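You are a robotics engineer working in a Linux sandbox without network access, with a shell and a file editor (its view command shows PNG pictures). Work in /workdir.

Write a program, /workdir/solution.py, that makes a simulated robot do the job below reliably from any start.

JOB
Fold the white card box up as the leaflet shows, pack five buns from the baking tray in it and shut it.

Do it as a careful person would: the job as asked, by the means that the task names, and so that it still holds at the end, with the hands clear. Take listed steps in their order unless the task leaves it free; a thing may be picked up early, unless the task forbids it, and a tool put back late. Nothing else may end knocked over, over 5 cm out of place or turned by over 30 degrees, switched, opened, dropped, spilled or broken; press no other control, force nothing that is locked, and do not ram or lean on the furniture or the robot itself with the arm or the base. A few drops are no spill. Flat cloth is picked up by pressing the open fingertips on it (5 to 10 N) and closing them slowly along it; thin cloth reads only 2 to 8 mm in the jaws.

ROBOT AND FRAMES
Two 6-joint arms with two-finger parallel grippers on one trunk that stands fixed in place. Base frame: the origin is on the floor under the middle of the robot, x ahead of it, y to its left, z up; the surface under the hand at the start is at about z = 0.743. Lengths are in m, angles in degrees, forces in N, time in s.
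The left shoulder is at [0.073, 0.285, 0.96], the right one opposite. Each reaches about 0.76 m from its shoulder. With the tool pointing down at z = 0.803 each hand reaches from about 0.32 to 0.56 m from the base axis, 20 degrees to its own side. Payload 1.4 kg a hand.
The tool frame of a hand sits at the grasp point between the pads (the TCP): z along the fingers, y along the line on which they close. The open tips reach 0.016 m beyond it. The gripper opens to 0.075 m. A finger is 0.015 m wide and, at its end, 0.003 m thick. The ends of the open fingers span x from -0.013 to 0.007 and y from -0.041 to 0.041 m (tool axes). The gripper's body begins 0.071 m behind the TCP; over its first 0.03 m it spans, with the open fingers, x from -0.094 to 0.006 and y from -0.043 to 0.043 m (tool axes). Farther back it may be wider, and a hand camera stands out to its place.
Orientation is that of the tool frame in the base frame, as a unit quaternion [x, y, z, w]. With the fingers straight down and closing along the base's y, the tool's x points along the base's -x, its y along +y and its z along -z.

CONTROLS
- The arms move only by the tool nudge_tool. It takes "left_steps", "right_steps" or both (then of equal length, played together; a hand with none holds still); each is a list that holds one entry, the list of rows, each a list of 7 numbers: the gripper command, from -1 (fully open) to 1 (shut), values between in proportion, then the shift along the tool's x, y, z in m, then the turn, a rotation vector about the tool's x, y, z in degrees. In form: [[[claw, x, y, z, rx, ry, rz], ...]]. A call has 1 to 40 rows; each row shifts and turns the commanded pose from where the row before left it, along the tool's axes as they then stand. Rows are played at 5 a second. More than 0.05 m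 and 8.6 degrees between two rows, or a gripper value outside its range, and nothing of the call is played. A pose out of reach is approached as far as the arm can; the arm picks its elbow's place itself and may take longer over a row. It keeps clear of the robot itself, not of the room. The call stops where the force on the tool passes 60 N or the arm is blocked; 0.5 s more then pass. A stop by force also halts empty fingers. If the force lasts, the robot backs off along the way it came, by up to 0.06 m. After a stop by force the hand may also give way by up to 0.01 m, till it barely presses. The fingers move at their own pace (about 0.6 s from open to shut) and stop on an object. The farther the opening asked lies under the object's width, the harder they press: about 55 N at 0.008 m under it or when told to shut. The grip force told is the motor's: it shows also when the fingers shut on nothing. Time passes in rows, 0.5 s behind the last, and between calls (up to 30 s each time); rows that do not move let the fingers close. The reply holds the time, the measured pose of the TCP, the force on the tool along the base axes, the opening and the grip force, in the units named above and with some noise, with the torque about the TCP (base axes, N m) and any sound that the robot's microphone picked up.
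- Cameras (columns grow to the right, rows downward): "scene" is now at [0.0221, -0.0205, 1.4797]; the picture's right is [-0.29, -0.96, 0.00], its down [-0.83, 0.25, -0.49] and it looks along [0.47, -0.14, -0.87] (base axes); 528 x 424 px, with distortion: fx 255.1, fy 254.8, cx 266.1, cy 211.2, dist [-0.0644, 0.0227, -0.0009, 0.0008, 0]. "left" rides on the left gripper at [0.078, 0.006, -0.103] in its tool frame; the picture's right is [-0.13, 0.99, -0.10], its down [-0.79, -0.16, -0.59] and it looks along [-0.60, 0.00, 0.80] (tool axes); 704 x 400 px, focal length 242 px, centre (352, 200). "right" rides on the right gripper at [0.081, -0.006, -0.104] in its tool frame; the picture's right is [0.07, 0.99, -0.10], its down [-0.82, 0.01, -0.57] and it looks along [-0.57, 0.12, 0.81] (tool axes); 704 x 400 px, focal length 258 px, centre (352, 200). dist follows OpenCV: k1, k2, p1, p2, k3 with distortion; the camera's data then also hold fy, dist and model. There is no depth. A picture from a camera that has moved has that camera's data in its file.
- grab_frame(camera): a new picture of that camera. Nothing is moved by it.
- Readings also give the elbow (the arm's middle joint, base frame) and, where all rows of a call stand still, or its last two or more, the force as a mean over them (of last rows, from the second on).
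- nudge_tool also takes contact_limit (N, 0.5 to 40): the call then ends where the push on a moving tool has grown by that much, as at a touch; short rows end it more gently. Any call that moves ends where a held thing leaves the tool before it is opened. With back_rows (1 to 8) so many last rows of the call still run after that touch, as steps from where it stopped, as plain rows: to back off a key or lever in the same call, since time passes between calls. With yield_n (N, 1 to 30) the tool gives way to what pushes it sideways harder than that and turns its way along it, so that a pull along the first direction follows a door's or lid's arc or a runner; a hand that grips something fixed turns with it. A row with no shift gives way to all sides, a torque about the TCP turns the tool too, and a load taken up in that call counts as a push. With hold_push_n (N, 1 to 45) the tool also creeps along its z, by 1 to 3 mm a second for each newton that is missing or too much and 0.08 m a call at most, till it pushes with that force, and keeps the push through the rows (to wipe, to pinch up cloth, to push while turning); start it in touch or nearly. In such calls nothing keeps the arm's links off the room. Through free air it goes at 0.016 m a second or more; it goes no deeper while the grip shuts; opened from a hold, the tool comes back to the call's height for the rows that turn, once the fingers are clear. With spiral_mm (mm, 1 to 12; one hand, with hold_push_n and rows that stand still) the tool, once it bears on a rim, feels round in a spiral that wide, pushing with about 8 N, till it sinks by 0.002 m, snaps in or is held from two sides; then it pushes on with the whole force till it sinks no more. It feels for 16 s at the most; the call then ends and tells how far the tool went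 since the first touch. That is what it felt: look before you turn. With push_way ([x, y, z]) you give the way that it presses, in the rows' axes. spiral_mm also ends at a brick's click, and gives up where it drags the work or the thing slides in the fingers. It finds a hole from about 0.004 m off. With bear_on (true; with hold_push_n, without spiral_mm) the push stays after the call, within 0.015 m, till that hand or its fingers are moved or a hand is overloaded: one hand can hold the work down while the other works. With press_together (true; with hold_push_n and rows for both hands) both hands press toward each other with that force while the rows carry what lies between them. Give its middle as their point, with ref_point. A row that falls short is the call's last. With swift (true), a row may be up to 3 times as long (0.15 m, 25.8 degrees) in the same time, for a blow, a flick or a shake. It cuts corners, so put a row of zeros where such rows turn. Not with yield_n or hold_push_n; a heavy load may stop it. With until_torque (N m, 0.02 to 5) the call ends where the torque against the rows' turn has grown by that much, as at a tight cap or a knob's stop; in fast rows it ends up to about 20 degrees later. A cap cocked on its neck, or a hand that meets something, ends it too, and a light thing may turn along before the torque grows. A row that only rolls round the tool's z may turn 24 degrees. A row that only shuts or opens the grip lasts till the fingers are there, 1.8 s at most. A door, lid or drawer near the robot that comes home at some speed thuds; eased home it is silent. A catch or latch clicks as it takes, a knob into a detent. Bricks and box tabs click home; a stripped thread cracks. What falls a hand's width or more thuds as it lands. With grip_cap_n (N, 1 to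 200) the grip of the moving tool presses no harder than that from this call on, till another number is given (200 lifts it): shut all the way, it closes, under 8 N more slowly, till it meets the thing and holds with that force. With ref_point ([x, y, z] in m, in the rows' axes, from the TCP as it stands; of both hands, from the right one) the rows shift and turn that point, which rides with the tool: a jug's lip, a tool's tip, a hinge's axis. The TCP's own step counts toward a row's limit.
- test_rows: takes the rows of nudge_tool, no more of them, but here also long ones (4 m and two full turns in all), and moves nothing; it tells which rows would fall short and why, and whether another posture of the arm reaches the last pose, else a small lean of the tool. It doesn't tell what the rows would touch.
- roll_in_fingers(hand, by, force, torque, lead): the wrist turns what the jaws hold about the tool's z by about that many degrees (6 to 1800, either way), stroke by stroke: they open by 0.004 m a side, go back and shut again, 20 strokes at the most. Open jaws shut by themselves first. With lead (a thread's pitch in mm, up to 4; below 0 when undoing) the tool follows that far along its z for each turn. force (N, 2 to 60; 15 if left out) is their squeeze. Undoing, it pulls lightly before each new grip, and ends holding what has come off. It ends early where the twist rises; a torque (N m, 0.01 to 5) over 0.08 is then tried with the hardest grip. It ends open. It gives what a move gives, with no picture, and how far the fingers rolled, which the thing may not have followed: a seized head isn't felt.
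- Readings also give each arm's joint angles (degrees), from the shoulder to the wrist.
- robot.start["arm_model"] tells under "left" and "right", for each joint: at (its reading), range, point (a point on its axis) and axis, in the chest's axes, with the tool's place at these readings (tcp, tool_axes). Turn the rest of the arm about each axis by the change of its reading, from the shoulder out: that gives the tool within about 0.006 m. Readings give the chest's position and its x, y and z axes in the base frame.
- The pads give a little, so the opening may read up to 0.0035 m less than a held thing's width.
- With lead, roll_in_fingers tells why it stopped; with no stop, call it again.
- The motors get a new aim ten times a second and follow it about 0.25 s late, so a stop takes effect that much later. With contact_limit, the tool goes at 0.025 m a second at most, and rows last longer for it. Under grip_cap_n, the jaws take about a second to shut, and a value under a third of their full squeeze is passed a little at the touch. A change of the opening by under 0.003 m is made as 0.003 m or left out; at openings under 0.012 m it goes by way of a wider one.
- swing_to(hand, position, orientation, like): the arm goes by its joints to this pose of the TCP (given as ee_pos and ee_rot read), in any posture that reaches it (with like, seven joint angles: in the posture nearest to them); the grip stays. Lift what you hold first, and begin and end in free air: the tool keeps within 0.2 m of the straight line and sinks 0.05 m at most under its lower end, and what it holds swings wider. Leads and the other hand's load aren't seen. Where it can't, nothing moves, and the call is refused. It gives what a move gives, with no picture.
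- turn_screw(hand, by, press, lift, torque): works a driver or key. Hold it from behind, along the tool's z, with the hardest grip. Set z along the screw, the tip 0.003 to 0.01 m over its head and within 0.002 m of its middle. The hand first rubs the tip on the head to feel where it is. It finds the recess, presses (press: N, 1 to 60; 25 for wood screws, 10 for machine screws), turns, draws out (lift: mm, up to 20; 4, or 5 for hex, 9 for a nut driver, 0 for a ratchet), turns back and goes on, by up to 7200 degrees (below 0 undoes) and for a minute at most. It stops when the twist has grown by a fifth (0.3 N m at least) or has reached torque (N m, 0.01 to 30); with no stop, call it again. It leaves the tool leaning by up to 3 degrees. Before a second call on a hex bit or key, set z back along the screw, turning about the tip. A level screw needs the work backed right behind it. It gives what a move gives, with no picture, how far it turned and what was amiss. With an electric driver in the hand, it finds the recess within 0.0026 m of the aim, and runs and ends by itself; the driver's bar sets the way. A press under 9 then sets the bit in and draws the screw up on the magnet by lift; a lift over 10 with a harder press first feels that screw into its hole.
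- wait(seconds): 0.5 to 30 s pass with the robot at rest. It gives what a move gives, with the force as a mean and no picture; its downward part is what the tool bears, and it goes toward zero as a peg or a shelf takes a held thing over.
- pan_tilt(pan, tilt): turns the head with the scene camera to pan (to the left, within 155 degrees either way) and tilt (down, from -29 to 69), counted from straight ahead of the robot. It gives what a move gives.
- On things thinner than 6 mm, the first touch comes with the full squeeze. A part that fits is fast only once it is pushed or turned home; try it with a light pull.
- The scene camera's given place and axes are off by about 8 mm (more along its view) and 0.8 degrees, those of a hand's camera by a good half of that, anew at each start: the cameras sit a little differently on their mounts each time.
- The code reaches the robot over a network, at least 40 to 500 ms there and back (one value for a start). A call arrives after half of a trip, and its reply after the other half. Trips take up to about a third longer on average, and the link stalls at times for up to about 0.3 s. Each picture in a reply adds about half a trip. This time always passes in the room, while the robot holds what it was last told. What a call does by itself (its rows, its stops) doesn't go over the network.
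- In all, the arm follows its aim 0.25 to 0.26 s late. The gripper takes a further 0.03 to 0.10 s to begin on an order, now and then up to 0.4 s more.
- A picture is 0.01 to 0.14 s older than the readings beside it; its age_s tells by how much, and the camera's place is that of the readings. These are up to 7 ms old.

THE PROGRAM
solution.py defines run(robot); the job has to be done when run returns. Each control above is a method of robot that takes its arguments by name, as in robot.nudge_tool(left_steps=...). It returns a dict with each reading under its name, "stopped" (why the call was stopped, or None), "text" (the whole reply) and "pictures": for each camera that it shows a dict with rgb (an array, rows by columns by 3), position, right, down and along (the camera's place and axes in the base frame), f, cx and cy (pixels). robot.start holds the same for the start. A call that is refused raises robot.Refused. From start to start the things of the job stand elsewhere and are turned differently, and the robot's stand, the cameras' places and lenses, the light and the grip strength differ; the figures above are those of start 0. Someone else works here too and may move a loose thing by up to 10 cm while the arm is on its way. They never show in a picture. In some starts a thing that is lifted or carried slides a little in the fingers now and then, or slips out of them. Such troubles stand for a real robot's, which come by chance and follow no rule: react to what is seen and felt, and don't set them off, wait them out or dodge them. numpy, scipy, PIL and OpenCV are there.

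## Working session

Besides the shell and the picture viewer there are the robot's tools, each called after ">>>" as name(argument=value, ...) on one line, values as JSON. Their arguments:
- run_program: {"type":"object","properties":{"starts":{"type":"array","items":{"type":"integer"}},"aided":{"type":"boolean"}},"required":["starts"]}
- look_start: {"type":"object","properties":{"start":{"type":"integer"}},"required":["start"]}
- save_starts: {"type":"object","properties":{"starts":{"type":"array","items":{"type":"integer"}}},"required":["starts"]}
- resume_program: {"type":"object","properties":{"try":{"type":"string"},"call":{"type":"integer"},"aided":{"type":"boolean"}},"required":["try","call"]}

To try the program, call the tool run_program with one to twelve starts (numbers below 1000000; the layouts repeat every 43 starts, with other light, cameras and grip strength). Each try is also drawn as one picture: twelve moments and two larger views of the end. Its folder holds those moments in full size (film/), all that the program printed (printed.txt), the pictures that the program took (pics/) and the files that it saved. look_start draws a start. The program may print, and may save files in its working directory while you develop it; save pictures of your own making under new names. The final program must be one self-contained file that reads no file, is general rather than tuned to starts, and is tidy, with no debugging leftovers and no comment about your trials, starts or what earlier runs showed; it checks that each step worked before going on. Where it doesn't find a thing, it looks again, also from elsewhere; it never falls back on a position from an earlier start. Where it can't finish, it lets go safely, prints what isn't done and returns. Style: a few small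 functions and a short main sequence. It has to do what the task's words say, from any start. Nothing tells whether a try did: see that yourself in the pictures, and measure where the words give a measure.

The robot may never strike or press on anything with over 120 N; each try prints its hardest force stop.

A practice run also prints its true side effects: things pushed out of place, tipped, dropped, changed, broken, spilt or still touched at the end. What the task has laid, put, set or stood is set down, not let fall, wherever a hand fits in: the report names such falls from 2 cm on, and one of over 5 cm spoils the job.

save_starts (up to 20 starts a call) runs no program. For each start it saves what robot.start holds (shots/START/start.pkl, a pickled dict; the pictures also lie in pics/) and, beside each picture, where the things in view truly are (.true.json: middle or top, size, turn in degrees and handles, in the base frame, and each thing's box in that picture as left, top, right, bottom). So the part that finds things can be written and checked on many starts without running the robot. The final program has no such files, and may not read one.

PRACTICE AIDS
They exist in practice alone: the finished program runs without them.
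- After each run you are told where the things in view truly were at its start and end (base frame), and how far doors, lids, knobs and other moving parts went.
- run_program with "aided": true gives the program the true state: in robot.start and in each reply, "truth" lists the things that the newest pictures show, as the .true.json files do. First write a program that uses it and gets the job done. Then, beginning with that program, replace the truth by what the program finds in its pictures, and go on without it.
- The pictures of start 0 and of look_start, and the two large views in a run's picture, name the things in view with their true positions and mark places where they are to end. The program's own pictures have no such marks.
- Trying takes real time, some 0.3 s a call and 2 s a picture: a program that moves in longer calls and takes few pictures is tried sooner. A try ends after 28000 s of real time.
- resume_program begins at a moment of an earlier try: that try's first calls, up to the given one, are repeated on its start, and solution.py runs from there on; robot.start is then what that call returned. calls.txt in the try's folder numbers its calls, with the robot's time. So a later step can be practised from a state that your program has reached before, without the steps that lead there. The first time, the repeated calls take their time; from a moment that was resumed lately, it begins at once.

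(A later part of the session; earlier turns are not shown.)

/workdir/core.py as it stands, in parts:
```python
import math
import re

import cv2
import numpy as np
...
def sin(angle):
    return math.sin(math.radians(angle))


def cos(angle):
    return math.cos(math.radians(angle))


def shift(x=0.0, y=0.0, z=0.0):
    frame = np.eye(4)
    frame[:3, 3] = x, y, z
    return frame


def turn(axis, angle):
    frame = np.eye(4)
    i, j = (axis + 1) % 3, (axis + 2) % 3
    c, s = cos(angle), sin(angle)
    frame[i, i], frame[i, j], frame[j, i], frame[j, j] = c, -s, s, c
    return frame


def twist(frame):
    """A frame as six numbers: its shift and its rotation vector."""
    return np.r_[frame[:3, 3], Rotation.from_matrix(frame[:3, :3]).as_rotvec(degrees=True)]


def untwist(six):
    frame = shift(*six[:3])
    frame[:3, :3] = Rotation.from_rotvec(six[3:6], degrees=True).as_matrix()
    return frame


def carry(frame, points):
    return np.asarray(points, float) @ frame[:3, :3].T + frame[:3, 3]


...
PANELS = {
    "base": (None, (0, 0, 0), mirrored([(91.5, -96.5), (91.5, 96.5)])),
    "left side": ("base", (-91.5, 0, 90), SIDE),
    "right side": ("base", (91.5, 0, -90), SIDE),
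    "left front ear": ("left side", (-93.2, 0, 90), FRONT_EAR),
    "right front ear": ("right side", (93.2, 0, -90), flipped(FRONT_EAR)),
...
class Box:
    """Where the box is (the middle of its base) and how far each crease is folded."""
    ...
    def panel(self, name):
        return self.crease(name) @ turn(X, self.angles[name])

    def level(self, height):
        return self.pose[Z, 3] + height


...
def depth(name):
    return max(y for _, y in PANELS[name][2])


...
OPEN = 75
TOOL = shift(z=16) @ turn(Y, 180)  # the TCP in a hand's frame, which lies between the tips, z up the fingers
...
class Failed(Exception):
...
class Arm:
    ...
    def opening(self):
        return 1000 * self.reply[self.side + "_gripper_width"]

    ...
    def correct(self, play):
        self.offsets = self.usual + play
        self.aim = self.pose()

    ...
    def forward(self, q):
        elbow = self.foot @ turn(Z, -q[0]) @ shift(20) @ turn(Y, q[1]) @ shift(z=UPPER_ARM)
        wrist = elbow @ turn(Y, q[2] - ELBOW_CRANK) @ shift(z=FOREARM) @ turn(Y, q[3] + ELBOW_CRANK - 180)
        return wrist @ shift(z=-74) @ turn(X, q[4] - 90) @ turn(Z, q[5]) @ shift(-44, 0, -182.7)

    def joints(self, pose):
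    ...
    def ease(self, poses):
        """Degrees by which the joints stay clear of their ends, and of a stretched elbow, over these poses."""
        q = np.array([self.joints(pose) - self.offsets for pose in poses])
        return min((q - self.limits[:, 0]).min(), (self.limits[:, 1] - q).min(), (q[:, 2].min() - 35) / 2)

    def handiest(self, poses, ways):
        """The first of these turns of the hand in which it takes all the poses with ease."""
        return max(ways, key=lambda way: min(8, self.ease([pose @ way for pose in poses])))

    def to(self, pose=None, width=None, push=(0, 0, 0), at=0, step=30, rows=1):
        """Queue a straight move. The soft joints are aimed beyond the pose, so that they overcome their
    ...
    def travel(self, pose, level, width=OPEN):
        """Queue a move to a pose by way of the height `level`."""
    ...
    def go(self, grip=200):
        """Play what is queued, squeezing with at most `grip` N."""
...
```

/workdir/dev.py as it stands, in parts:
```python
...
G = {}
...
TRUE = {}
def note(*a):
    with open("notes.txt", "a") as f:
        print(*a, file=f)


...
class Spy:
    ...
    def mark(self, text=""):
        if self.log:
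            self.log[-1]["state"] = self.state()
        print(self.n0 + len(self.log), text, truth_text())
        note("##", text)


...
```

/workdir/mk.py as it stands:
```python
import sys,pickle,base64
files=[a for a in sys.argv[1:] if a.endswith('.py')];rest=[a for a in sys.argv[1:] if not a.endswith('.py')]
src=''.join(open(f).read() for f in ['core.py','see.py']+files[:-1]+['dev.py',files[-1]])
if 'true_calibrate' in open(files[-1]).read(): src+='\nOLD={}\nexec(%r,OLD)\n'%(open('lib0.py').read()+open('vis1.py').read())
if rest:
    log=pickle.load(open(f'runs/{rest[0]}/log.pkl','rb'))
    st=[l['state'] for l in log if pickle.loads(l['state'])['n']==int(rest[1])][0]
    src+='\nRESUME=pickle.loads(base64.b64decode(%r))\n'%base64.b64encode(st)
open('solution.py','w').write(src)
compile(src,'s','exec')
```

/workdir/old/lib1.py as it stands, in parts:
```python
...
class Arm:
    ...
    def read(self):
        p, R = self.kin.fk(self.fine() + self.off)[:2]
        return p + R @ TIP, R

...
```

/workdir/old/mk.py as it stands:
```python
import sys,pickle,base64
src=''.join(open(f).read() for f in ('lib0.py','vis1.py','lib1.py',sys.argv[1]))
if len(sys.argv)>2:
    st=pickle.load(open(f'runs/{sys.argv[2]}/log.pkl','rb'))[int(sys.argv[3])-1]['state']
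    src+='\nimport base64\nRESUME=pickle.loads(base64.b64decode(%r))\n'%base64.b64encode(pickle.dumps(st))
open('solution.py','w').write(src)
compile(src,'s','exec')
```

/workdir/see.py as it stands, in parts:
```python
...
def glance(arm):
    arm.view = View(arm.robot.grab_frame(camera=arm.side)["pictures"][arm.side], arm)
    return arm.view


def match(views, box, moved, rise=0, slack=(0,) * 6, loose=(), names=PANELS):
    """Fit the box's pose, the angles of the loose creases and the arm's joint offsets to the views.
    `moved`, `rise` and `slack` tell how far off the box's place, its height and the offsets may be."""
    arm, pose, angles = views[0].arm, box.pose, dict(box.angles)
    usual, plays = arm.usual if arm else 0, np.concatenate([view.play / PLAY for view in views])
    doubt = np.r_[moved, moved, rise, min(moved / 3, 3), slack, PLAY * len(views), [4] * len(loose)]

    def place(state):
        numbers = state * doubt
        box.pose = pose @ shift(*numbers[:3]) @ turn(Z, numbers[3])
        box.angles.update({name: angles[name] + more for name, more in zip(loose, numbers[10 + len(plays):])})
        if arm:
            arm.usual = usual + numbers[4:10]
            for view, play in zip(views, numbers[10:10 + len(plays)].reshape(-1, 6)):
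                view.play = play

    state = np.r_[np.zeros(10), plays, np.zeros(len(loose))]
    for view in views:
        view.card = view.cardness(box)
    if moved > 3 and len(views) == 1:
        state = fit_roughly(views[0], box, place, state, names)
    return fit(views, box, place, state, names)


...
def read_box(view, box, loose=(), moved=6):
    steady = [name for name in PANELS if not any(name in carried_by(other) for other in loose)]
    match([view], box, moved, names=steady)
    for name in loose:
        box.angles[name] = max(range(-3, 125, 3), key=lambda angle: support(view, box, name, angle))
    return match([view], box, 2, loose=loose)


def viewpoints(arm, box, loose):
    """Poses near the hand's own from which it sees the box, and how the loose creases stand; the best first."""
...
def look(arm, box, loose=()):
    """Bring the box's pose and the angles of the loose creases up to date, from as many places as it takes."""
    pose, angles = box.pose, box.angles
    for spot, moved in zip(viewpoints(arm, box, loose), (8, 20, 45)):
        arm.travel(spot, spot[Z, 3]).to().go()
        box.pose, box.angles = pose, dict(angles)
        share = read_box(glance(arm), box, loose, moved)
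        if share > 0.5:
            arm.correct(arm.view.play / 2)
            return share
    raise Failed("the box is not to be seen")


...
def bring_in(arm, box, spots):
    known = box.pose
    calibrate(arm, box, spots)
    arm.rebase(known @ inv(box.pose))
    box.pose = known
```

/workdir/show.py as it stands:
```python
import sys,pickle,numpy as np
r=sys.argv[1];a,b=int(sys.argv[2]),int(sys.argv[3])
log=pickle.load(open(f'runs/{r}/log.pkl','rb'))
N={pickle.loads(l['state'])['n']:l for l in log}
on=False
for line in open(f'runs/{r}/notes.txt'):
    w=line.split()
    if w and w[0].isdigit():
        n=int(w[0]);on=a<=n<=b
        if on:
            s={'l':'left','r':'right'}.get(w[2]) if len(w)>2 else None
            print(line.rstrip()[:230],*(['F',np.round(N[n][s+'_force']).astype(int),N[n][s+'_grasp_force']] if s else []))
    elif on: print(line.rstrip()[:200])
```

```bash
cd /workdir && head -c 900 runs/035_start8/notes.txt; echo; tail -5 runs/035_start8/notes.txt
cat > fold.py <<'E'


# ---------------------------------------------------------------- folding

def park(arm):
    side = np.sign(arm.foot[Y, 3])
    arm.travel(shift(250, 500 * side, 960) @ turn(Z, 40 * side), 930).go()


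def leans(*angles, rolls=(0, 180)):
    """Turns of the hand about its closing line, either way round, that keep the camera high."""
    ways = [turn(Y, angle) @ turn(Z, roll) for angle in angles for roll in rolls]
    return [way for way in ways if way[Z, X] < sin(26)]


def stance(spot, tilt, width):
    """The hand with one tip planted on a spot, tilted about that tip."""
    return spot @ turn(X, tilt) @ shift(0, width / 2)


# The stages of a stroke on a new crease and on a broken one: tilt, press (N), grip (N).
BITE = [(-2.5, 45, 22), (7, 45, 22), (16, 42, 22), (24, 27, 6), (32, 22, 6)]
BEND = [(0, 25, 8), (14, 25, 8), (24, 25, 8), (32, 22, 8)]


def lever(arm, box, name, along, way, goal, reach, start):
    """One stroke: plant a tip inside the crease, catch the panel's edge with the other finger and tilt."""
    inside = min(69 - reach * cos(start), reach - 5)
    spot = box.crease(name) @ shift(along, -inside, 1.5)
    shut = 40 if start < 30 else 2 + inside * sin(goal) / sin(goal - 32)
    stages = BITE if start < 8 else BEND

    def move(tilt, press, width, claw, rows=1):
        return arm.to(stance(spot, tilt, width) @ way, claw, (0, 0, -press), -way[Y, Y] * width / 2, rows=rows)

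    tilt, press, grip = stages[0]
    arm.travel(stance(spot, tilt, OPEN) @ shift(z=8) @ way, box.level(80)).to(stance(spot, tilt, OPEN) @ way, step=4)
    move(tilt, press, OPEN, OPEN).go(grip)
    for tilt, press, grip in stages:
        move(tilt, press, min(69, arm.opening()), 52 if grip > 10 else shut, rows=3).go(grip)
        note("        ", TRUE[name]["now"], arm.opening())
    move(tilt, press, arm.opening(), shut, rows=3).go(grip)
    width = arm.opening()
    move(tilt, press, width, shut, rows=14)
    for part in (0.25, 0.5, 0.75, 1):
        opened = width + (OPEN - width) * min(1, 1.5 * part)
        move(tilt * (1 - 0.8 * part), press, opened, opened)
    arm.to().to(shift(z=15) @ arm.aim).to().go(grip)


def crease(arm, box, name, along, goal, enough):
    """Lever a panel up to `goal` degrees, stroke by stroke, till it springs back no further than `enough`."""
    spot = box.crease(name) @ shift(along, -25, 1.5)
    way = arm.handiest([stance(spot, -3, OPEN), stance(spot, 0, OPEN) @ shift(z=80), stance(spot, 32, OPEN), stance(spot, 32, 20)], leans(0, 10, -10, 20, -20))
    for _ in range(8):
        lever(arm, box, name, along, way, goal, depth(name), box.angles[name])
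        look(arm, box, [name])
        if box.angles[name] > enough:
            return
    raise Failed(f"the {name} would not fold")


def slide(arm, box, goal):
    """Take the box by a raised side and slide it to the goal."""
    holds = [inv(box.pose) @ box.panel(name) @ shift(along, 32) @ turn(X, -90) @ turn(X, (90 - box.angles[name]) / 2) @ way
             for way in leans(0, 15, -15) for along in (0, 45, -45) for name in ("left side", "right side") if box.angles[name] > 55]
    hold = arm.handiest([box.pose, goal, shift(z=50) @ box.pose, shift(z=50) @ goal], holds)
    arm.travel(box.pose @ hold, box.level(80), 30).to(width=0, rows=4).go(30)
    start, way = box.pose, twist(inv(box.pose) @ goal)
    for part in np.linspace(0, 1, 5):
        arm.to(start @ untwist(way * part) @ shift(z=1) @ hold, step=15)
    arm.to().to(width=30, rows=3).to(arm.aim @ shift(z=45)).to(width=OPEN, rows=2).go(30)
    box.pose = goal
    look(arm, box)


def pin(arm, box, spots, width=40):
    """Hold the box down with both tips, at the first of these spots that comes easily."""
    spot = box.pose @ arm.handiest([box.pose, shift(z=70) @ box.pose], spots)
    arm.travel(shift(z=14) @ spot, box.level(70), width).to(spot, step=4).to(push=(0, 0, -15)).go(30)


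def fold_ear(arm, box, name, peak=145, enough=68):
    """Take an ear by its faces and roll it in about its crease, well past square."""
    side, up = PANELS[name][0], np.sign(PANELS[name][2][1][0])

    def hold(stand, angle):
        posed = Box(box.pose)
        posed.angles.update({side: stand, name: angle})
        return posed.panel(name) @ shift(33 * up, 36) @ turn(Y, 90 * up)

    def farthest(way):
        return next((angle - 5 for angle in range(int(start), peak, 5) if arm.ease([hold(84, angle) @ way]) < 2), peak)

    for _ in range(4):
        start, stand = box.angles[name], box.angles[side]
        way = max(turn(Z, 90), turn(Z, -90), key=farthest)
        end = farthest(way)
        grasp = hold(84, start) @ way
        grasp[:3, 3] = hold(stand, start)[:3, 3]
        arm.travel(grasp, box.level(75), 34).to(width=0, rows=5).go(40)
        for angle in np.linspace(start, end, 20):
            arm.to(hold(84, angle) @ way)
        arm.to(rows=18).go(40)
        for angle in np.linspace(end, 0.6 * end, 8):
            arm.to(hold(84, angle) @ way)
        arm.to(hold(stand + 3, angle) @ way).to(width=25, rows=3).to(shift(z=40) @ arm.aim).go(40)
        box.angles[name] = angle
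        look(arm, box, [name])
        if box.angles[name] > enough:
            return
    raise Failed(f"the {name} would not fold")
E
cat > e17.py <<'E'


def main(robot, L, R):
    box = G["box"]
    L.travel(box.pose @ shift(0, 150, 130) @ turn(Z, -90), 0).go()
    bring_in(R, box, [shift(0, -170, 70) @ turn(Z, 80) @ turn(Y, -15), shift(-60, -130, 120) @ turn(X, 15) @ turn(Z, 20), shift(30, -160, 120) @ turn(X, 20) @ turn(Z, 140)])
    robot.mark("right in")
    for x, names in ((50, ("left front ear", "left back ear")), (-50, ("right back ear", "right front ear"))):
        pin(R, box, [shift(x, -180, 1.5) @ turn(Z, 75) @ turn(Y, -22) @ shift(5)])
        for name in names:
            look(L, box)
            fold_ear(L, box, name)
            robot.mark(name)
E
python3 - <<'E'
s=open('/workdir/see.py').read()
s=s.replace('''    for spot, moved in zip(viewpoints(arm, box, loose), (8, 20, 45)):
        arm.travel(spot, spot[Z, 3]).to().go()
        box.pose, box.angles = pose, dict(angles)
        share = read_box(glance(arm), box, loose, moved)
        if share > 0.5:
            arm.correct(arm.view.play / 2)
            return share
''','''    for moved, view in zip((8, 20, 45, 45), views_from(arm, viewpoints(arm, box, loose))):
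        box.pose, box.angles = pose, dict(angles)
        share = read_box(view, box, loose, moved)
        if share > 0.5:
            arm.correct(view.play / 2)
            return share
''').replace('''def match(views''','''def views_from(arm, spots):
    """A view from each of the spots for which the arm has room."""
    for spot in spots:
        with suppress(Failed):
            arm.travel(spot, spot[Z, 3]).to().go()
            yield glance(arm)


def match(views''')
open('/workdir/see.py','w').write(s)
s=open('/workdir/core.py').read().replace('import re\n','import re\nfrom contextlib import suppress\n')
open('/workdir/core.py','w').write(s)
E
python3 mk.py fold.py e17.py 026_start7 67
```

```text
-90 100 ok ok ok ok ok
-90 250 ok ok ok ok ok
-90 400 ok ok ok ok ok
{'stopped': None, 'text': 'left hand would fall short: row 1, 2, 3, 4, 5, 6, 7, 8, 9, 10, 11, 12, 13, 14, 15, 16, 17, 18, 19 (row 1: joint 6 at its end (1 is at the shoulder); short by 0.014 m and 6.0 degrees; no clear posture reaches the last pose from here; it does with the tool turned by [11.0, 11.0, 0.0] degrees about the base axes)', 'left hand would fall short': 'row 1, 2, 3, 4, 5, 6, 7, 8, 9, 10, 11, 12, 13, 14, 15, 16, 17, 18, 19 (row 1: joint 6 at its end (1 is at the shoulder); short by 0.014 m and 6.0 degrees; no clear posture reaches the last pose from here; it does with the tool turned by [11.0, 11.0, 0.0] degrees about the base axes)', 'pictures': {}}
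-90 500 750r 750r 740r ok ok
90 100 750r 750r 740r ok ok
90 250 ok ok ok ok ok
90 400 ok ok ok ok ok
90 500 ok ok ok ok ok
0 100 720b ok ok ok 570r
0 250 720
0 100 720b ok ok ok 570r
0 250 720b ok ok ok ok
0 400 720b ok ok ok ok
0 500 ok ok ok ok 580r
every row is in reach
```

>>> resume_program(try="026_start7", call=67, aided=true)

```text
start 7: the program ran to its end; ended at 207 s after 19 calls; force stops 0; side effects: bun box inner is still touched; picture: runs/036_start7/film.png
truly, at the start (base frame, m): white card box middle [0.414, 0.245, 0.733], turned -1.0 degrees; bun middle [0.472, -0.262, 0.748], turned 77.0 degrees; white card box inside top [0.414, 0.246, 0.734], turned -1.0 degrees; bun middle [0.467, -0.172, 0.748], turned -101.0 degrees; bun middle [0.406, -0.224, 0.748], turned 42.0 degrees; bun middle [0.528, -0.089, 0.748], turned -33.0 degrees; bun middle [0.431, -0.041, 0.748], turned 81.0 degrees; white card box front wall middle [0.412, 0.123, 0.733], turned to -0.0 degrees (shut 90.0, open 0.0); white card box left front ear middle [0.296, 0.124, 0.733], turned to -0.0 degrees (shut 90.0, open 0.0); white card box wall top middle [0.412, 0.096, 0.733], turned to -0.0 degrees (shut 90.0, open 0.0); baking tray middle [0.461, -0.153, 0.736], turned -12.0 degrees; white card box inner wall middle [0.412, 0.068, 0.733], turned to 0.0 degrees (shut 90.0, open 0.0); white card box left side middle [0.297, 0.246, 0.733], turned to 0.0 degrees (shut 90.0, open 0.0); white card box right front ear middle [0.528, 0.121, 0.733], turned to -0.0 degrees (shut 90.0, open 0.0); white card box right side middle [0.53, 0.243, 0.733], turned to 0.0 degrees (shut 90.0, open 0.0); white card box back wall middle [0.415, 0.366, 0.733],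 turned to -0.0 degrees (shut 90.0, open 0.0)
truly, at the end (base frame, m): white card box middle [0.404, 0.232, 0.733], turned 1.0 degrees; white card box inside top [0.404, 0.233, 0.734], turned 1.0 degrees; bun middle [0.467, -0.172, 0.748], turned -101.0 degrees; bun middle [0.528, -0.089, 0.748], turned -33.0 degrees; bun middle [0.431, -0.041, 0.748], turned 81.0 degrees; white card box inner wall middle [0.406, 0.055, 0.733], turned to 0.0 degrees (shut 90.0, open 0.0); white card box wall top middle [0.405, 0.083, 0.733], turned to -0.0 degrees (shut 90.0, open 0.0); white card box front wall middle [0.405, 0.11, 0.733], turned to -0.0 degrees (shut 90.0, open 0.0); white card box right front ear middle [0.503, 0.11, 0.756], turned to 0.0 degrees (shut 90.0, open 0.0); white card box back wall middle [0.402, 0.353, 0.733], turned to 0.0 degrees (shut 90.0, open 0.0); white card box left back ear middle [0.302, 0.351, 0.755], turned to 0.0 degrees (shut 90.0, open 0.0); white card box left front ear middle [0.304, 0.108, 0.755], turned to 0.0 degrees (shut 90.0, open 0.0); white card box right back ear middle [0.5, 0.353, 0.756], turned to 0.0 degrees (shut 90.0, open 0.0); white card box left side middle [0.303, 0.231, 0.755], turned to 67.5 degrees (shut 90.0, open 0.0); white card box right side middle [0.501, 0.233, 0.757], turned to 76.0 degrees (shut 90.0, open 0.0); baking tray middle [0.461, -0.153, 0.736], turned -12.0 degrees
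truly, parts that move: white card box front wall turns from 90 (shut) to 0 (open) degrees: -0 at the start, -0 to -0 on the way, -0 at the end; white card box left front ear turns from 90 (shut) to 0 (open) degrees: -0 at the start, -0 to -0 on the way, 0 at the end; white card box wall top turns from 90 (shut) to 0 (open) degrees: -0 at the start, -0 to -0 on the way, -0 at the end; white card box inner wall turns from 90 (shut) to 0 (open) degrees: 0 at the start, 0 to 0 on the way, 0 at the end; white card box left side turns from 90 (shut) to 0 (open) degrees: 0 at the start, 0 to 67.8 on the way, 67.5 at the end; white card box right front ear turns from 90 (shut) to 0 (open) degrees: -0 at the start, -0 to -0 on the way, 0 at the end; white card box right side turns from 90 (shut) to 0 (open) degrees: 0 at the start, 0 to 133 on the way, 76 at the end; white card box back wall turns from 90 (shut) to 0 (open) degrees: -0 at the start, -0.1 to 0.1 on the way, 0 at the end
80 right in box 404 232 733 1 Ls?68 Rs?76
Traceback (most recent call last):
  File "solution.py", line 782, in run
    main(spy, G["left"], G["right"])
    ~~~~^^^^^^^^^^^^^^^^^^^^^^^^^^^^
  File "solution.py", line 815, in main
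    fold_ear(L, box, name)
    ~~~~~~~~^^^^^^^^^^^^^^
  File "solution.py", line 665, in fold_ear
    arm.travel(grasp, box.level(75), 34).to(width=0, rows=5).go(40)
    ~~~~~~~~~~~~~~~~~~~~~~~~~~~~~~~~~~~~~~~~~~~~~~~~~~~~~~~~~~~^^^^
  File "solution.py", line 231, in go
    self.fail("has no room for its work")
    ~~~~~~~~~^^^^^^^^^^^^^^^^^^^^^^^^^^^^
  File "solution.py", line 145, in fail
    raise Failed(f"the {self.side} arm {why}")
<run_path>.Failed: the left arm has no room for its work
```

```bash
cd /workdir && python3 show.py 036_start7 60 100
```

```text
71 180s l [ -2 151 128] err [-2  1 -2  0  0  0] w 75.0/75 | box 404 232 733 1 Ls68 Rs76 F [ 2  0 -1] 0.0
73 188s r [  -3 -169   70] err [-3  1  0  0  0  0] w 75.0/75 | box 404 232 733 1 Ls?68 Rs?76 F [-1  0  0] 0.1
76 191s r [ -62 -131  120] err [-2 -1  0  0  0  0] w 75.0/75 | box 404 232 733 1 Ls68 Rs?76 F [ 0 -2 -2] 0.0
79 195s r [  28 -160  118] err [-2  0 -2  0  0  0] w 75.0/75 | box 404 232 733 1 Ls?68 Rs?76 F [1 0 0] 0.0
    calibrate 0.78 pose err [12.1 -5.2  4.1 -6. ] off [-0.4  0.1 -0.1  1.1 -3.8 -6.5]
## right in
82 204s r [  47 -178   -1] err [-5 -2 -5 -1  1  0] w 39.6/40 | box 404 232 733 1 Ls?68 Rs?76 F [ 3  2 16] 0.0
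84 206s l [ -5  83 128] err [-3  3 -2  0  0  0] w 75.0/75 | box 404 232 733 1 Ls68 Rs?76 F [5 1 0] 0.1
    look 0.82 pose err [1.4 0.7 0.6 0.1] off [ 0.  -0.  -0.  -0.1  0.  -0. ]
   TEST left hand would fall short: row 7, 8, 9, 10 (row 7: the arm would meet the other arm; short by 0.02 m and 1.0 degrees; no clear posture reaches the last pose from here; it does with the tool t
```

View /workdir/runs/036_start7/film.png

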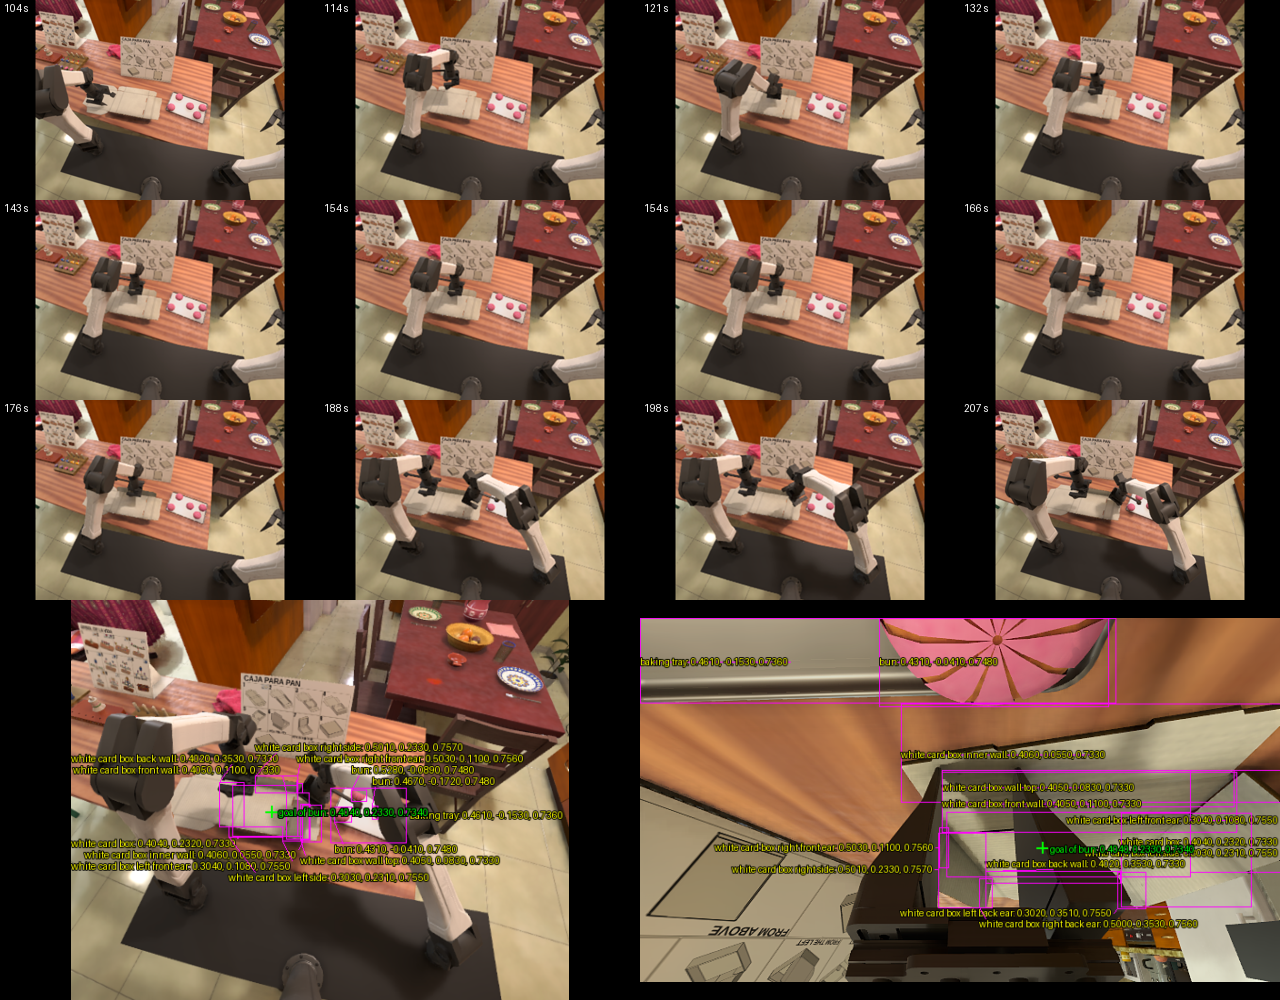

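```bash
cd /workdir && cat > e18.py <<'E'


def main(robot, L, R):
    real, box = robot.real, G["box"]
    def rows_of(arm, poses):
        rows, at = [], arm.sent
        for p in poses:
            p = at if p is None else arm.forward(arm.joints(p) - arm.offsets)
            w = twist(inv(at @ TOOL) @ p @ TOOL); at = p
            rows.append([0.5, *(w[:3] / 1000).tolist(), *w[3:].tolist()])
        return [rows]
    def hold(name, stand, angle):
        side, up = PANELS[name][0], np.sign(PANELS[name][2][1][0])
        posed = Box(box.pose)
        posed.angles.update({side: stand, name: angle})
        return posed.panel(name) @ shift(33 * up, 36) @ turn(Y, 90 * up)
    for name in ("left front ear", "right front ear", "left back ear", "right back ear"):
        for roll in (90, -90):
            print(name, roll, [round(L.ease([hold(name, 84, a) @ turn(Z, roll)])) for a in range(0, 151, 30)])
    for name, sx in (("left front ear", 1), ("right front ear", -1)):
        roll = max((90, -90), key=lambda r: L.ease([hold(name, 84, a) @ turn(Z, r) for a in (20, 140)]))
        ear = [hold(name, 84, a) @ turn(Z, roll) for a in range(0, 151, 30)]
        ear = [e for e in ear if L.ease([e]) > 0]
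        for x in (55, 75):
            for yaw in (0, 45, 90, 135):
                out = []
                for away in (-135, -110, -90, -70):
                    for lean in (22, 32):
                        p = box.pose @ shift(sx * x, -185, 1.5) @ turn(Z, away) @ turn(Y, lean) @ turn(Z, yaw - away)
                        if R.ease([p]) < 0:
                            out.append("--"); continue
                        r = real.test_rows(right_steps=rows_of(R, [p] + [None] * (1 + len(ear))), left_steps=rows_of(L, [None, shift(z=45) @ ear[0]] + ear))
                        m = re.search(r"row ([\d, ]+) \(.*short by ([\d.]+)", r["text"])
                        out.append(f"{m[1].replace(', ', '')}:{1000 * float(m[2]):.0f}" if m else "ok")
                note(name, x, yaw, *out)
E
python3 mk.py fold.py e18.py 036_start7 80
```

```text
(no output)
```

>>> resume_program(try="036_start7", call=80)

```text
start 7: the program ran to its end; ended at 203 s after 126 calls; force stops 0; side effects: none; picture: runs/037_start7/film.png
truly, at the start (base frame, m): white card box middle [0.414, 0.245, 0.733], turned -1.0 degrees; bun middle [0.472, -0.262, 0.748], turned 77.0 degrees; white card box inside top [0.414, 0.246, 0.734], turned -1.0 degrees; bun middle [0.467, -0.172, 0.748], turned -101.0 degrees; bun middle [0.406, -0.224, 0.748], turned 42.0 degrees; bun middle [0.528, -0.089, 0.748], turned -33.0 degrees; bun middle [0.431, -0.041, 0.748], turned 81.0 degrees; white card box front wall middle [0.412, 0.123, 0.733], turned to -0.0 degrees (shut 90.0, open 0.0); white card box left front ear middle [0.296, 0.124, 0.733], turned to -0.0 degrees (shut 90.0, open 0.0); white card box wall top middle [0.412, 0.096, 0.733], turned to -0.0 degrees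 (shut 90.0, open 0.0); baking tray middle [0.461, -0.153, 0.736], turned -12.0 degrees; white card box inner wall middle [0.412, 0.068, 0.733], turned to 0.0 degrees (shut 90.0, open 0.0); white card box left side middle [0.297, 0.246, 0.733], turned to 0.0 degrees (shut 90.0, open 0.0); white card box right front ear middle [0.528, 0.121, 0.733], turned to -0.0 degrees (shut 90.0, open 0.0); white card box right side middle [0.53, 0.243, 0.733], turned to 0.0 degrees (shut 90.0, open 0.0); white card box back wall middle [0.415, 0.366, 0.733], turned to -0.0 degrees (shut 90.0, open 0.0)
truly, at the end (base frame, m): white card box middle [0.404, 0.232, 0.733], turned 1.0 degrees; white card box inside top [0.404, 0.233, 0.734], turned 1.0 degrees; bun middle [0.467, -0.172, 0.748], turned -101.0 degrees; bun middle [0.406, -0.224, 0.748], turned 42.0 degrees; bun middle [0.528, -0.089, 0.748], turned -33.0 degrees; bun middle [0.431, -0.041, 0.748], turned 81.0 degrees; white card box inner wall middle [0.406, 0.055, 0.733], turned to -0.0 degrees (shut 90.0, open 0.0); white card box wall top middle [0.406, 0.083, 0.733], turned to -0.0 degrees (shut 90.0, open 0.0); white card box right front ear middle [0.503, 0.11, 0.756], turned to 0.0 degrees (shut 90.0, open 0.0); white card box front wall middle [0.405, 0.11, 0.733], turned to 0.0 degrees (shut 90.0, open 0.0); white card box back wall middle [0.402, 0.353, 0.733], turned to 0.0 degrees (shut 90.0, open 0.0); white card box left back ear middle [0.302, 0.351, 0.755], turned to 0.0 degrees (shut 90.0, open 0.0); white card box right back ear middle [0.5, 0.354, 0.756], turned to 0.0 degrees (shut 90.0, open 0.0); white card box lid middle [0.401, 0.469, 0.733], turned to -0.0 degrees (shut 90.0, open 0.0);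 white card box left front ear middle [0.304, 0.108, 0.755], turned to 0.0 degrees (shut 90.0, open 0.0); white card box left lid wing middle [0.295, 0.471, 0.733], turned to 0.0 degrees (shut 90.0, open 0.0)
truly, parts that move: white card box front wall turns from 90 (shut) to 0 (open) degrees: -0 at the start, -0 to -0 on the way, 0 at the end; white card box left front ear turns from 90 (shut) to 0 (open) degrees: -0 at the start, -0 to -0 on the way, 0 at the end; white card box wall top turns from 90 (shut) to 0 (open) degrees: -0 at the start, -0 to -0 on the way, -0 at the end; white card box inner wall turns from 90 (shut) to 0 (open) degrees: 0 at the start, 0 to 0 on the way, -0 at the end; white card box left side turns from 90 (shut) to 0 (open) degrees: 0 at the start, 0 to 67.5 on the way, 67.5 at the end; white card box right front ear turns from 90 (shut) to 0 (open) degrees: -0 at the start, -0 to -0 on the way, 0 at the end; white card box right side turns from 90 (shut) to 0 (open) degrees: 0 at the start, 0 to 76.1 on the way, 76.1 at the end; white card box back wall turns from 90 (shut) to 0 (open) degrees: -0 at the start, -0 to -0 on the way, 0 at the end
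left front ear 90 [41, 38, 38, 39, 43, 37]
left front ear -90 [-7, -38, -55, -24, 6, 36]
right front ear 90 [-3, 13, -4, -38, -50, -16]
right front ear -90 [9, 11, 10, 9, 9, 10]
left back ear 90 [33, 42, 46, 46, 46, 40]
left back ear -90 [26, -4, -35, -58, -27, 4]
right back ear 90 [17, 10, -24, -60, -28, 5]
right back ear -90 [19, 18, 18, 18, 18, 18]
```

```bash
cd /workdir && cat runs/037_start7/notes.txt
```

```text
left front ear 55 0 45678:8 45678:13 ok ok ok ok ok ok
left front ear 55 45 2345678:56 2345678:49 45678:6 56:19 ok ok ok ok
left front ear 55 90 2345678:86 2345678:65 2345678:56 2345678:31 45678:10 567:19 ok ok
left front ear 55 135 2345678:69 2345678:62 2345678:62 2345678:30 2345678:36 45678:14 45678:8 ok
left front ear 75 0 ok ok ok ok ok ok -- --
left front ear 75 45 45678:12 2345678:32 ok ok ok ok -- --
left front ear 75 90 2345678:83 2345678:59 45678:13 45678:15 567:16 ok ok ok
left front ear 75 135 2345678:74 2345678:41 2345678:53 2345678:24 45678:12 56:19 5:6 ok
right front ear 55 0 ok ok ok ok 45678:11 ok 2345:40 45678:18
right front ear 55 45 ok ok ok ok 2345678:57 ok 2345:62 2345:44
right front ear 55 90 ok ok ok ok 5678:6 ok 23456:80 45678:6
right front ear 55 135 ok ok ok ok ok ok 5678:9 ok
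right front ear 75 0 ok ok ok ok 45678:5 ok 45678:14 45678:12
right front ear 75 45 ok ok ok ok 5678:13 ok 23456:69 45678:12
right front ear 75 90 ok ok ok ok ok ok 25678:55 5678:18
right front ear 75 135 ok ok ok ok ok ok ok ok
```

```bash
cd /workdir && sed -i 's/def pin(arm, box, spots, width=40)/def pin(arm, box, spots, width=0)/' fold.py && cat > e17.py <<'E'


def main(robot, L, R):
    box = G["box"]
    for x, names in ((65, ("left front ear", "left back ear")), (-65, ("right back ear", "right front ear"))):
        pin(R, box, [shift(x, -183, 1.5) @ turn(Y, -3 if x > 0 else -12) @ turn(X, 23)])
        for name in names:
            look(L, box)
            fold_ear(L, box, name)
            robot.mark(name)
E
python3 mk.py fold.py e17.py 036_start7 80
```

```text
(no output)
```

>>> resume_program(try="036_start7", call=80, aided=true)

```text
start 7: the program ran to its end; ended at 279 s after 39 calls; force stops 0; side effects: bun box inner is still touched; bun box right back ear is still touched; picture: runs/038_start7/film.png
truly, at the start (base frame, m): white card box middle [0.414, 0.245, 0.733], turned -1.0 degrees; bun middle [0.472, -0.262, 0.748], turned 77.0 degrees; white card box inside top [0.414, 0.246, 0.734], turned -1.0 degrees; bun middle [0.467, -0.172, 0.748], turned -101.0 degrees; bun middle [0.406, -0.224, 0.748], turned 42.0 degrees; bun middle [0.528, -0.089, 0.748], turned -33.0 degrees; bun middle [0.431, -0.041, 0.748], turned 81.0 degrees; white card box front wall middle [0.412, 0.123, 0.733], turned to -0.0 degrees (shut 90.0, open 0.0); white card box left front ear middle [0.296, 0.124, 0.733], turned to -0.0 degrees (shut 90.0, open 0.0); white card box wall top middle [0.412, 0.096, 0.733], turned to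 -0.0 degrees (shut 90.0, open 0.0); baking tray middle [0.461, -0.153, 0.736], turned -12.0 degrees; white card box inner wall middle [0.412, 0.068, 0.733], turned to 0.0 degrees (shut 90.0, open 0.0); white card box left side middle [0.297, 0.246, 0.733], turned to 0.0 degrees (shut 90.0, open 0.0); white card box right front ear middle [0.528, 0.121, 0.733], turned to -0.0 degrees (shut 90.0, open 0.0); white card box right side middle [0.53, 0.243, 0.733], turned to 0.0 degrees (shut 90.0, open 0.0); white card box back wall middle [0.415, 0.366, 0.733], turned to -0.0 degrees (shut 90.0, open 0.0)
truly, at the end (base frame, m): white card box middle [0.41, 0.233, 0.733], turned -2.0 degrees; white card box inside top [0.41, 0.235, 0.735], turned -2.0 degrees; bun middle [0.467, -0.172, 0.748], turned -101.0 degrees; bun middle [0.406, -0.224, 0.748], turned 42.0 degrees; bun middle [0.528, -0.089, 0.748], turned -33.0 degrees; bun middle [0.431, -0.041, 0.748], turned 81.0 degrees; white card box right back ear middle [0.491, 0.302, 0.759], turned to 144.3 degrees (shut 90.0, open 0.0); white card box right side middle [0.505, 0.231, 0.758], turned to 82.6 degrees (shut 90.0, open 0.0); white card box inner wall middle [0.405, 0.057, 0.733], turned to 1.0 degrees (shut 90.0, open 0.0); white card box wall top middle [0.406, 0.084, 0.733], turned to 0.3 degrees (shut 90.0, open 0.0); white card box left front ear middle [0.334, 0.139, 0.767], turned to 83.7 degrees (shut 90.0, open 0.0); white card box front wall middle [0.407, 0.112, 0.733], turned to -1.7 degrees (shut 90.0, open 0.0); white card box back wall middle [0.414, 0.354, 0.733], turned to 0.4 degrees (shut 90.0, open 0.0); white card box left back ear middle [0.338, 0.332, 0.766], turned to 82.3 degrees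 (shut 90.0, open 0.0); white card box right front ear middle [0.501, 0.108, 0.759], turned to 0.0 degrees (shut 90.0, open 0.0); white card box left side middle [0.31, 0.236, 0.756], turned to 68.0 degrees (shut 90.0, open 0.0)
truly, parts that move: white card box front wall turns from 90 (shut) to 0 (open) degrees: -0 at the start, -3.1 to -0 on the way, -1.7 at the end; white card box left front ear turns from 90 (shut) to 0 (open) degrees: -0 at the start, -0 to 146.4 on the way, 83.7 at the end; white card box wall top turns from 90 (shut) to 0 (open) degrees: -0 at the start, -0 to 0.8 on the way, 0.3 at the end; white card box inner wall turns from 90 (shut) to 0 (open) degrees: 0 at the start, 0 to 1.3 on the way, 1 at the end; white card box left side turns from 90 (shut) to 0 (open) degrees: 0 at the start, 0 to 84 on the way, 68 at the end; white card box right front ear turns from 90 (shut) to 0 (open) degrees: -0 at the start, -0 to -0 on the way, 0 at the end; white card box right side turns from 90 (shut) to 0 (open) degrees: 0 at the start, 0 to 82.6 on the way, 82.6 at the end; white card box back wall turns from 90 (shut) to 0 (open) degrees: -0 at the start, -0.3 to 0.7 on the way, 0.4 at the end
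98 left front ear box 411 234 733 -1 Ls68 Rs76 LF84
110 left back ear box 411 234 733 -2 Ls68 Rs?76 LF84 LB82 fw-2
Traceback (most recent call last):
  File "solution.py", line 782, in run
    main(spy, G["left"], G["right"])
    ~~~~^^^^^^^^^^^^^^^^^^^^^^^^^^^^
  File "solution.py", line 812, in main
    fold_ear(L, box, name)
    ~~~~~~~~^^^^^^^^^^^^^^
  File "solution.py", line 671, in fold_ear
    arm.to(hold(stand + 3, angle) @ way).to(width=25, rows=3).to(shift(z=40) @ arm.aim).go(40)
    ~~~~~~~~~~~~~~~~~~~~~~~~~~~~~~~~~~~~~~~~~~~~~~~~~~~~~~~~~~~~^^^^^^^^^^^^^^^^^^^^^^^
  File "solution.py", line 202, in to
    self.fail("can't reach its work")
    ~~~~~~~~~^^^^^^^^^^^^^^^^^^^^^^^^
  File "solution.py", line 145, in fail
    raise Failed(f"the {self.side} arm {why}")
<run_path>.Failed: the left arm can't reach its work
```

```bash
cd /workdir && python3 show.py 038_start7 0 400
```

```text
84 204s r [  63 -184    1] err [-2 -1  0  0  0  0] w 0.0/0 | box 404 232 733 1 Ls?68 Rs?76 F [-2 -2  1] 15.3
86 205s r [  62 -186   -4] err [-3 -3 -5 -1  0  0] w 0.0/0 | box 404 232 733 1 Ls?68 Rs?76 F [-4 -1 16] 15.1
88 207s l [ -4  82 128] err [-2  2 -2  0  0  0] w 75.0/75 | box 404 232 733 1 Ls68 Rs76 F [1 0 0] 0.1
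    look 0.81 pose err [-0.   1.   0.6  0.2] off [-0.  -0.  -0.  -0.   0.1 -0. ]
91 213s l [ -99 -127   30] err [ 5  3 -1  0 -1  0] w 2.1/0 | box 402 231 733 1 Ls83 Rs76 F [ 2 -1  0] 50.8
93 221s l [-75 -65  34] err [-1 -1 -1 -1  0 -1] w 2.1/0 | box 409 234 735 -1 Ls84 Rs76 LF146 fw-3 F [ 1  0 -2] 51.0
95 226s l [-69 -95  83] err [-1  0  0  0  0  0] w 25.1/25 | box 411 234 733 -1 Ls68 Rs76 LF84 F [-1  2 -2] 0.1
97 228s l [-68 -23  94] err [-1  2 -1  0  0  0] w 74.7/75 | box 411 234 733 -1 Ls68 Rs76 LF84 F [ 1 -2 -1] 0.1
    look 0.75 pose err [-1.5  3.6  0.6 -0.1] off [-0.   0.1  0.1  0.1  0.4 -0. ]
## left front ear
100 232s l [-136  113   94] err [ 1  4 -1  0  0  0] w 74.7/75 | box 411 234 733 -1 Ls68 Rs?76 LF84 F [ 2 -2  0] 0.0
    look 0.76 pose err [0.9 3.6 0.6 0. ] off [ 0.   0.   0.1 -0.2  0.1 -0. ]
103 240s l [-98 132  32] err [ 5  3  1  0 -1  0] w 2.1/0 | box 411 234 733 -1 Ls82 Rs?76 LF?84 F [ 1 -1  1] 45.9
105 248s l [-73  60  36] err [ 2 -4  1 -1 -1  0] w 2.1/0 | box 411 234 734 -2 tilt 1 Ls83 Rs?76 LF84 LB144 fw-3 F [ 1 -2  2] 46.0
107 254s l [-68  97  82] err [ 0  2 -1  0  0  0] w 25.1/25 | box 411 234 733 -2 Ls68 Rs?76 LF84 LB82 fw-2 F [ 0  0 -2] 0.0
109 255s l [-128   95   94] err [ 0  2 -1  0  0  0] w 74.7/75 | box 411 234 733 -2 Ls68 Rs?76 LF84 LB82 fw-2 F [2 0 0] 0.1
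    look 0.76 pose err [0.6 3.4 0.6 0.2] LB 86/82 off [-0.   0.   0.1 -0.2  0.1 -0. ]
## left back ear
112 261s r [ -69 -187   -1] err [-4 -4 -3 -1  0  0] w 0.0/0 | box 411 233 733 -2 Ls68 Rs?76 LF84 LB82 F [ 2  1 15] 15.4
114 263s l [-128   97   94] err [ 0  2 -1  0  0  0] w 74.7/75 | box 411 233 733 -2 Ls68 Rs?76 LF84 LB82 F [1 0 0] 0.1
    look 0.76 pose err [-0.5  3.2  0.6  0.1] LB 86/82 off [-0.   0.   0.1 -0.1  0.2 -0. ]
117 270s l [ 96 131  29] err [-5  2 -2  0  1  0] w 2.3/0 | box 410 233 733 -2 Ls?68 Rs82 LF84 LB?82 F [0 0 2] 39.2
119 279s l [70 59 33] err [-4 -5 -2  0  1 -1] w 2.3/0 | box 410 233 733 -2 Ls68 Rs83 LF84 LB82 RB144 fw-2 F [ 0 -1 -2] 38.8
```

```bash
cd /workdir && python3 - <<'E'
s=open('fold.py').read()
i=s.index('def fold_ear')
s=s[:i]+'''def fold_ear(arm, box, name, peak=145, enough=68):
    """Take an ear by its faces and roll it in about its crease, well past square."""
    side, up = PANELS[name][0], np.sign(PANELS[name][2][1][0])

    def hold(angle, stand=85):
        posed = Box(box.pose)
        posed.angles.update({side: stand, name: angle})
        spot = carry(posed.panel(name), [33 * up, 36, 0])
        posed.angles[side] = 85
        return shift(*spot - posed.panel(name)[:3, 3]) @ posed.panel(name) @ turn(Y, 90 * up)

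    def farthest(way):
        return next((angle - 5 for angle in range(int(start), peak, 5) if arm.ease([hold(angle) @ way]) < 2), peak)

    for _ in range(4):
        start, stand = box.angles[name], box.angles[side]
        way = max(turn(Z, 90), turn(Z, -90), key=farthest)
        end = farthest(way)
        arm.travel(hold(start, stand) @ way, box.level(75), 34).to(width=0, rows=5).go(40)
        for angle in [*np.linspace(start, end, 20), *[end] * 18, *np.linspace(end, 0.6 * end, 8)]:
            arm.to(hold(angle) @ way)
        arm.to(hold(angle, stand + 3) @ way).to(width=25, rows=3).to(shift(z=40) @ arm.aim).go(40)
        box.angles[name] = angle
        look(arm, box, [name])
        if box.angles[name] > enough:
            return
    raise Failed(f"the {name} would not fold")
'''
s=s.replace('note("        ", TRUE[name]["now"], arm.opening())\n','pass\n').replace('''.go(grip)
        pass
''','''.go(grip)
''')
open('fold.py','w').write(s)
E
cat > e17.py <<'E'


def main(robot, L, R):
    box = G["box"]
    for name in ("right back ear", "right front ear"):
        fold_ear(L, box, name)
        robot.mark(name)
    R.to().to(shift(z=60) @ R.aim)
    park(R)
    robot.mark("ears")
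    spot = box.crease("wall top") @ shift(0, -25, 1.5)
    way = L.handiest([stance(spot, -3, OPEN), stance(spot, 0, OPEN) @ shift(z=80), stance(spot, 32, OPEN), stance(spot, 32, 20)], leans(0, 10, -10, 20, -20))
    for _ in range(4):
        lever(L, box, "wall top", 0, way, 165, 52.4 if _ == 0 else 50, box.angles["wall top"] + box.angles["inner wall"])
        for n in ("wall top", "inner wall"):
            box.angles[n] = TRUE[n]["now"]
        look(L, box, ["inner wall"])
        robot.mark("inner")
E
python3 mk.py fold.py e17.py 038_start7 115
```

```text
(no output)
```

>>> resume_program(try="038_start7", call=115, aided=true)

```text
start 7: the program ran to its end; ended at 397 s after 98 calls; force stops 0; side effects: none; picture: runs/039_start7/film.png
truly, at the start (base frame, m): white card box middle [0.414, 0.245, 0.733], turned -1.0 degrees; bun middle [0.472, -0.262, 0.748], turned 77.0 degrees; white card box inside top [0.414, 0.246, 0.734], turned -1.0 degrees; bun middle [0.467, -0.172, 0.748], turned -101.0 degrees; bun middle [0.406, -0.224, 0.748], turned 42.0 degrees; bun middle [0.528, -0.089, 0.748], turned -33.0 degrees; bun middle [0.431, -0.041, 0.748], turned 81.0 degrees; white card box front wall middle [0.412, 0.123, 0.733], turned to -0.0 degrees (shut 90.0, open 0.0); white card box left front ear middle [0.296, 0.124, 0.733], turned to -0.0 degrees (shut 90.0, open 0.0); white card box wall top middle [0.412, 0.096, 0.733], turned to -0.0 degrees (shut 90.0, open 0.0); baking tray middle [0.461, -0.153, 0.736], turned -12.0 degrees; white card box inner wall middle [0.412, 0.068, 0.733], turned to 0.0 degrees (shut 90.0, open 0.0); white card box left side middle [0.297, 0.246, 0.733], turned to 0.0 degrees (shut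 90.0, open 0.0); white card box right front ear middle [0.528, 0.121, 0.733], turned to -0.0 degrees (shut 90.0, open 0.0); white card box right side middle [0.53, 0.243, 0.733], turned to 0.0 degrees (shut 90.0, open 0.0); white card box back wall middle [0.415, 0.366, 0.733], turned to -0.0 degrees (shut 90.0, open 0.0)
truly, at the end (base frame, m): white card box middle [0.413, 0.235, 0.733], turned -2.0 degrees; bun middle [0.472, -0.262, 0.748], turned 77.0 degrees; white card box inside top [0.413, 0.236, 0.734], turned -2.0 degrees; bun middle [0.467, -0.172, 0.748], turned -101.0 degrees; bun middle [0.406, -0.224, 0.748], turned 42.0 degrees; bun middle [0.528, -0.089, 0.748], turned -33.0 degrees; bun middle [0.431, -0.041, 0.748], turned 81.0 degrees; white card box left front ear middle [0.336, 0.14, 0.766], turned to 83.6 degrees (shut 90.0, open 0.0); white card box left side middle [0.312, 0.238, 0.755], turned to 67.9 degrees (shut 90.0, open 0.0); white card box right side middle [0.51, 0.232, 0.757], turned to 76.4 degrees (shut 90.0, open 0.0); white card box right front ear middle [0.479, 0.136, 0.763], turned to 82.8 degrees (shut 90.0, open 0.0); white card box front wall middle [0.409, 0.114, 0.733], turned to 0.0 degrees (shut 90.0, open 0.0); white card box left back ear middle [0.34, 0.334, 0.766], turned to 82.2 degrees (shut 90.0, open 0.0); white card box right back ear middle [0.487, 0.33, 0.763], turned to 81.5 degrees (shut 90.0, open 0.0); white card box wall top middle [0.409, 0.086, 0.733], turned to 0.4 degrees (shut 90.0, open 0.0); white card box back wall middle [0.416, 0.356, 0.733], turned to -0.0 degrees (shut 90.0, open 0.0)
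truly, parts that move: white card box front wall turns from 90 (shut) to 0 (open) degrees: -0 at the start, -3.1 to -0 on the way, 0 at the end; white card box left front ear turns from 90 (shut) to 0 (open) degrees: -0 at the start, -0 to 146.4 on the way, 83.6 at the end; white card box wall top turns from 90 (shut) to 0 (open) degrees: -0 at the start, -0 to 0.8 on the way, 0.4 at the end; white card box inner wall turns from 90 (shut) to 0 (open) degrees: 0 at the start, -0.3 to 1.7 on the way, -0.3 at the end; white card box left side turns from 90 (shut) to 0 (open) degrees: 0 at the start, 0 to 84 on the way, 67.9 at the end; white card box right front ear turns from 90 (shut) to 0 (open) degrees: -0 at the start, -0.6 to 139.8 on the way, 82.8 at the end; white card box right side turns from 90 (shut) to 0 (open) degrees: 0 at the start, 0 to 92.2 on the way, 76.4 at the end; white card box back wall turns from 90 (shut) to 0 (open) degrees: -0 at the start, -0.3 to 0.7 on the way, -0 at the end
126 right back ear box 409 234 733 -1 Ls68 Rs76 LF84 LB82 RB82
135 right front ear box 409 234 733 -1 Ls68 Rs76 LF84 RF79 LB82 RB82
137 ears box 409 234 733 -1 Ls68 Rs76 LF84 RF79 LB82 RB82
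156 inner box 411 234 733 -2 Ls68 Rs76 LF84 RF79 LB82 RB82
175 inner box 411 235 733 -2 Ls68 Rs76 LF84 RF82 LB82 RB82
194 inner box 411 235 733 -2 Ls68 Rs76 LF84 RF83 LB82 RB82
213 inner box 413 235 733 -2 Ls68 Rs76 LF84 RF83 LB82 RB82
```

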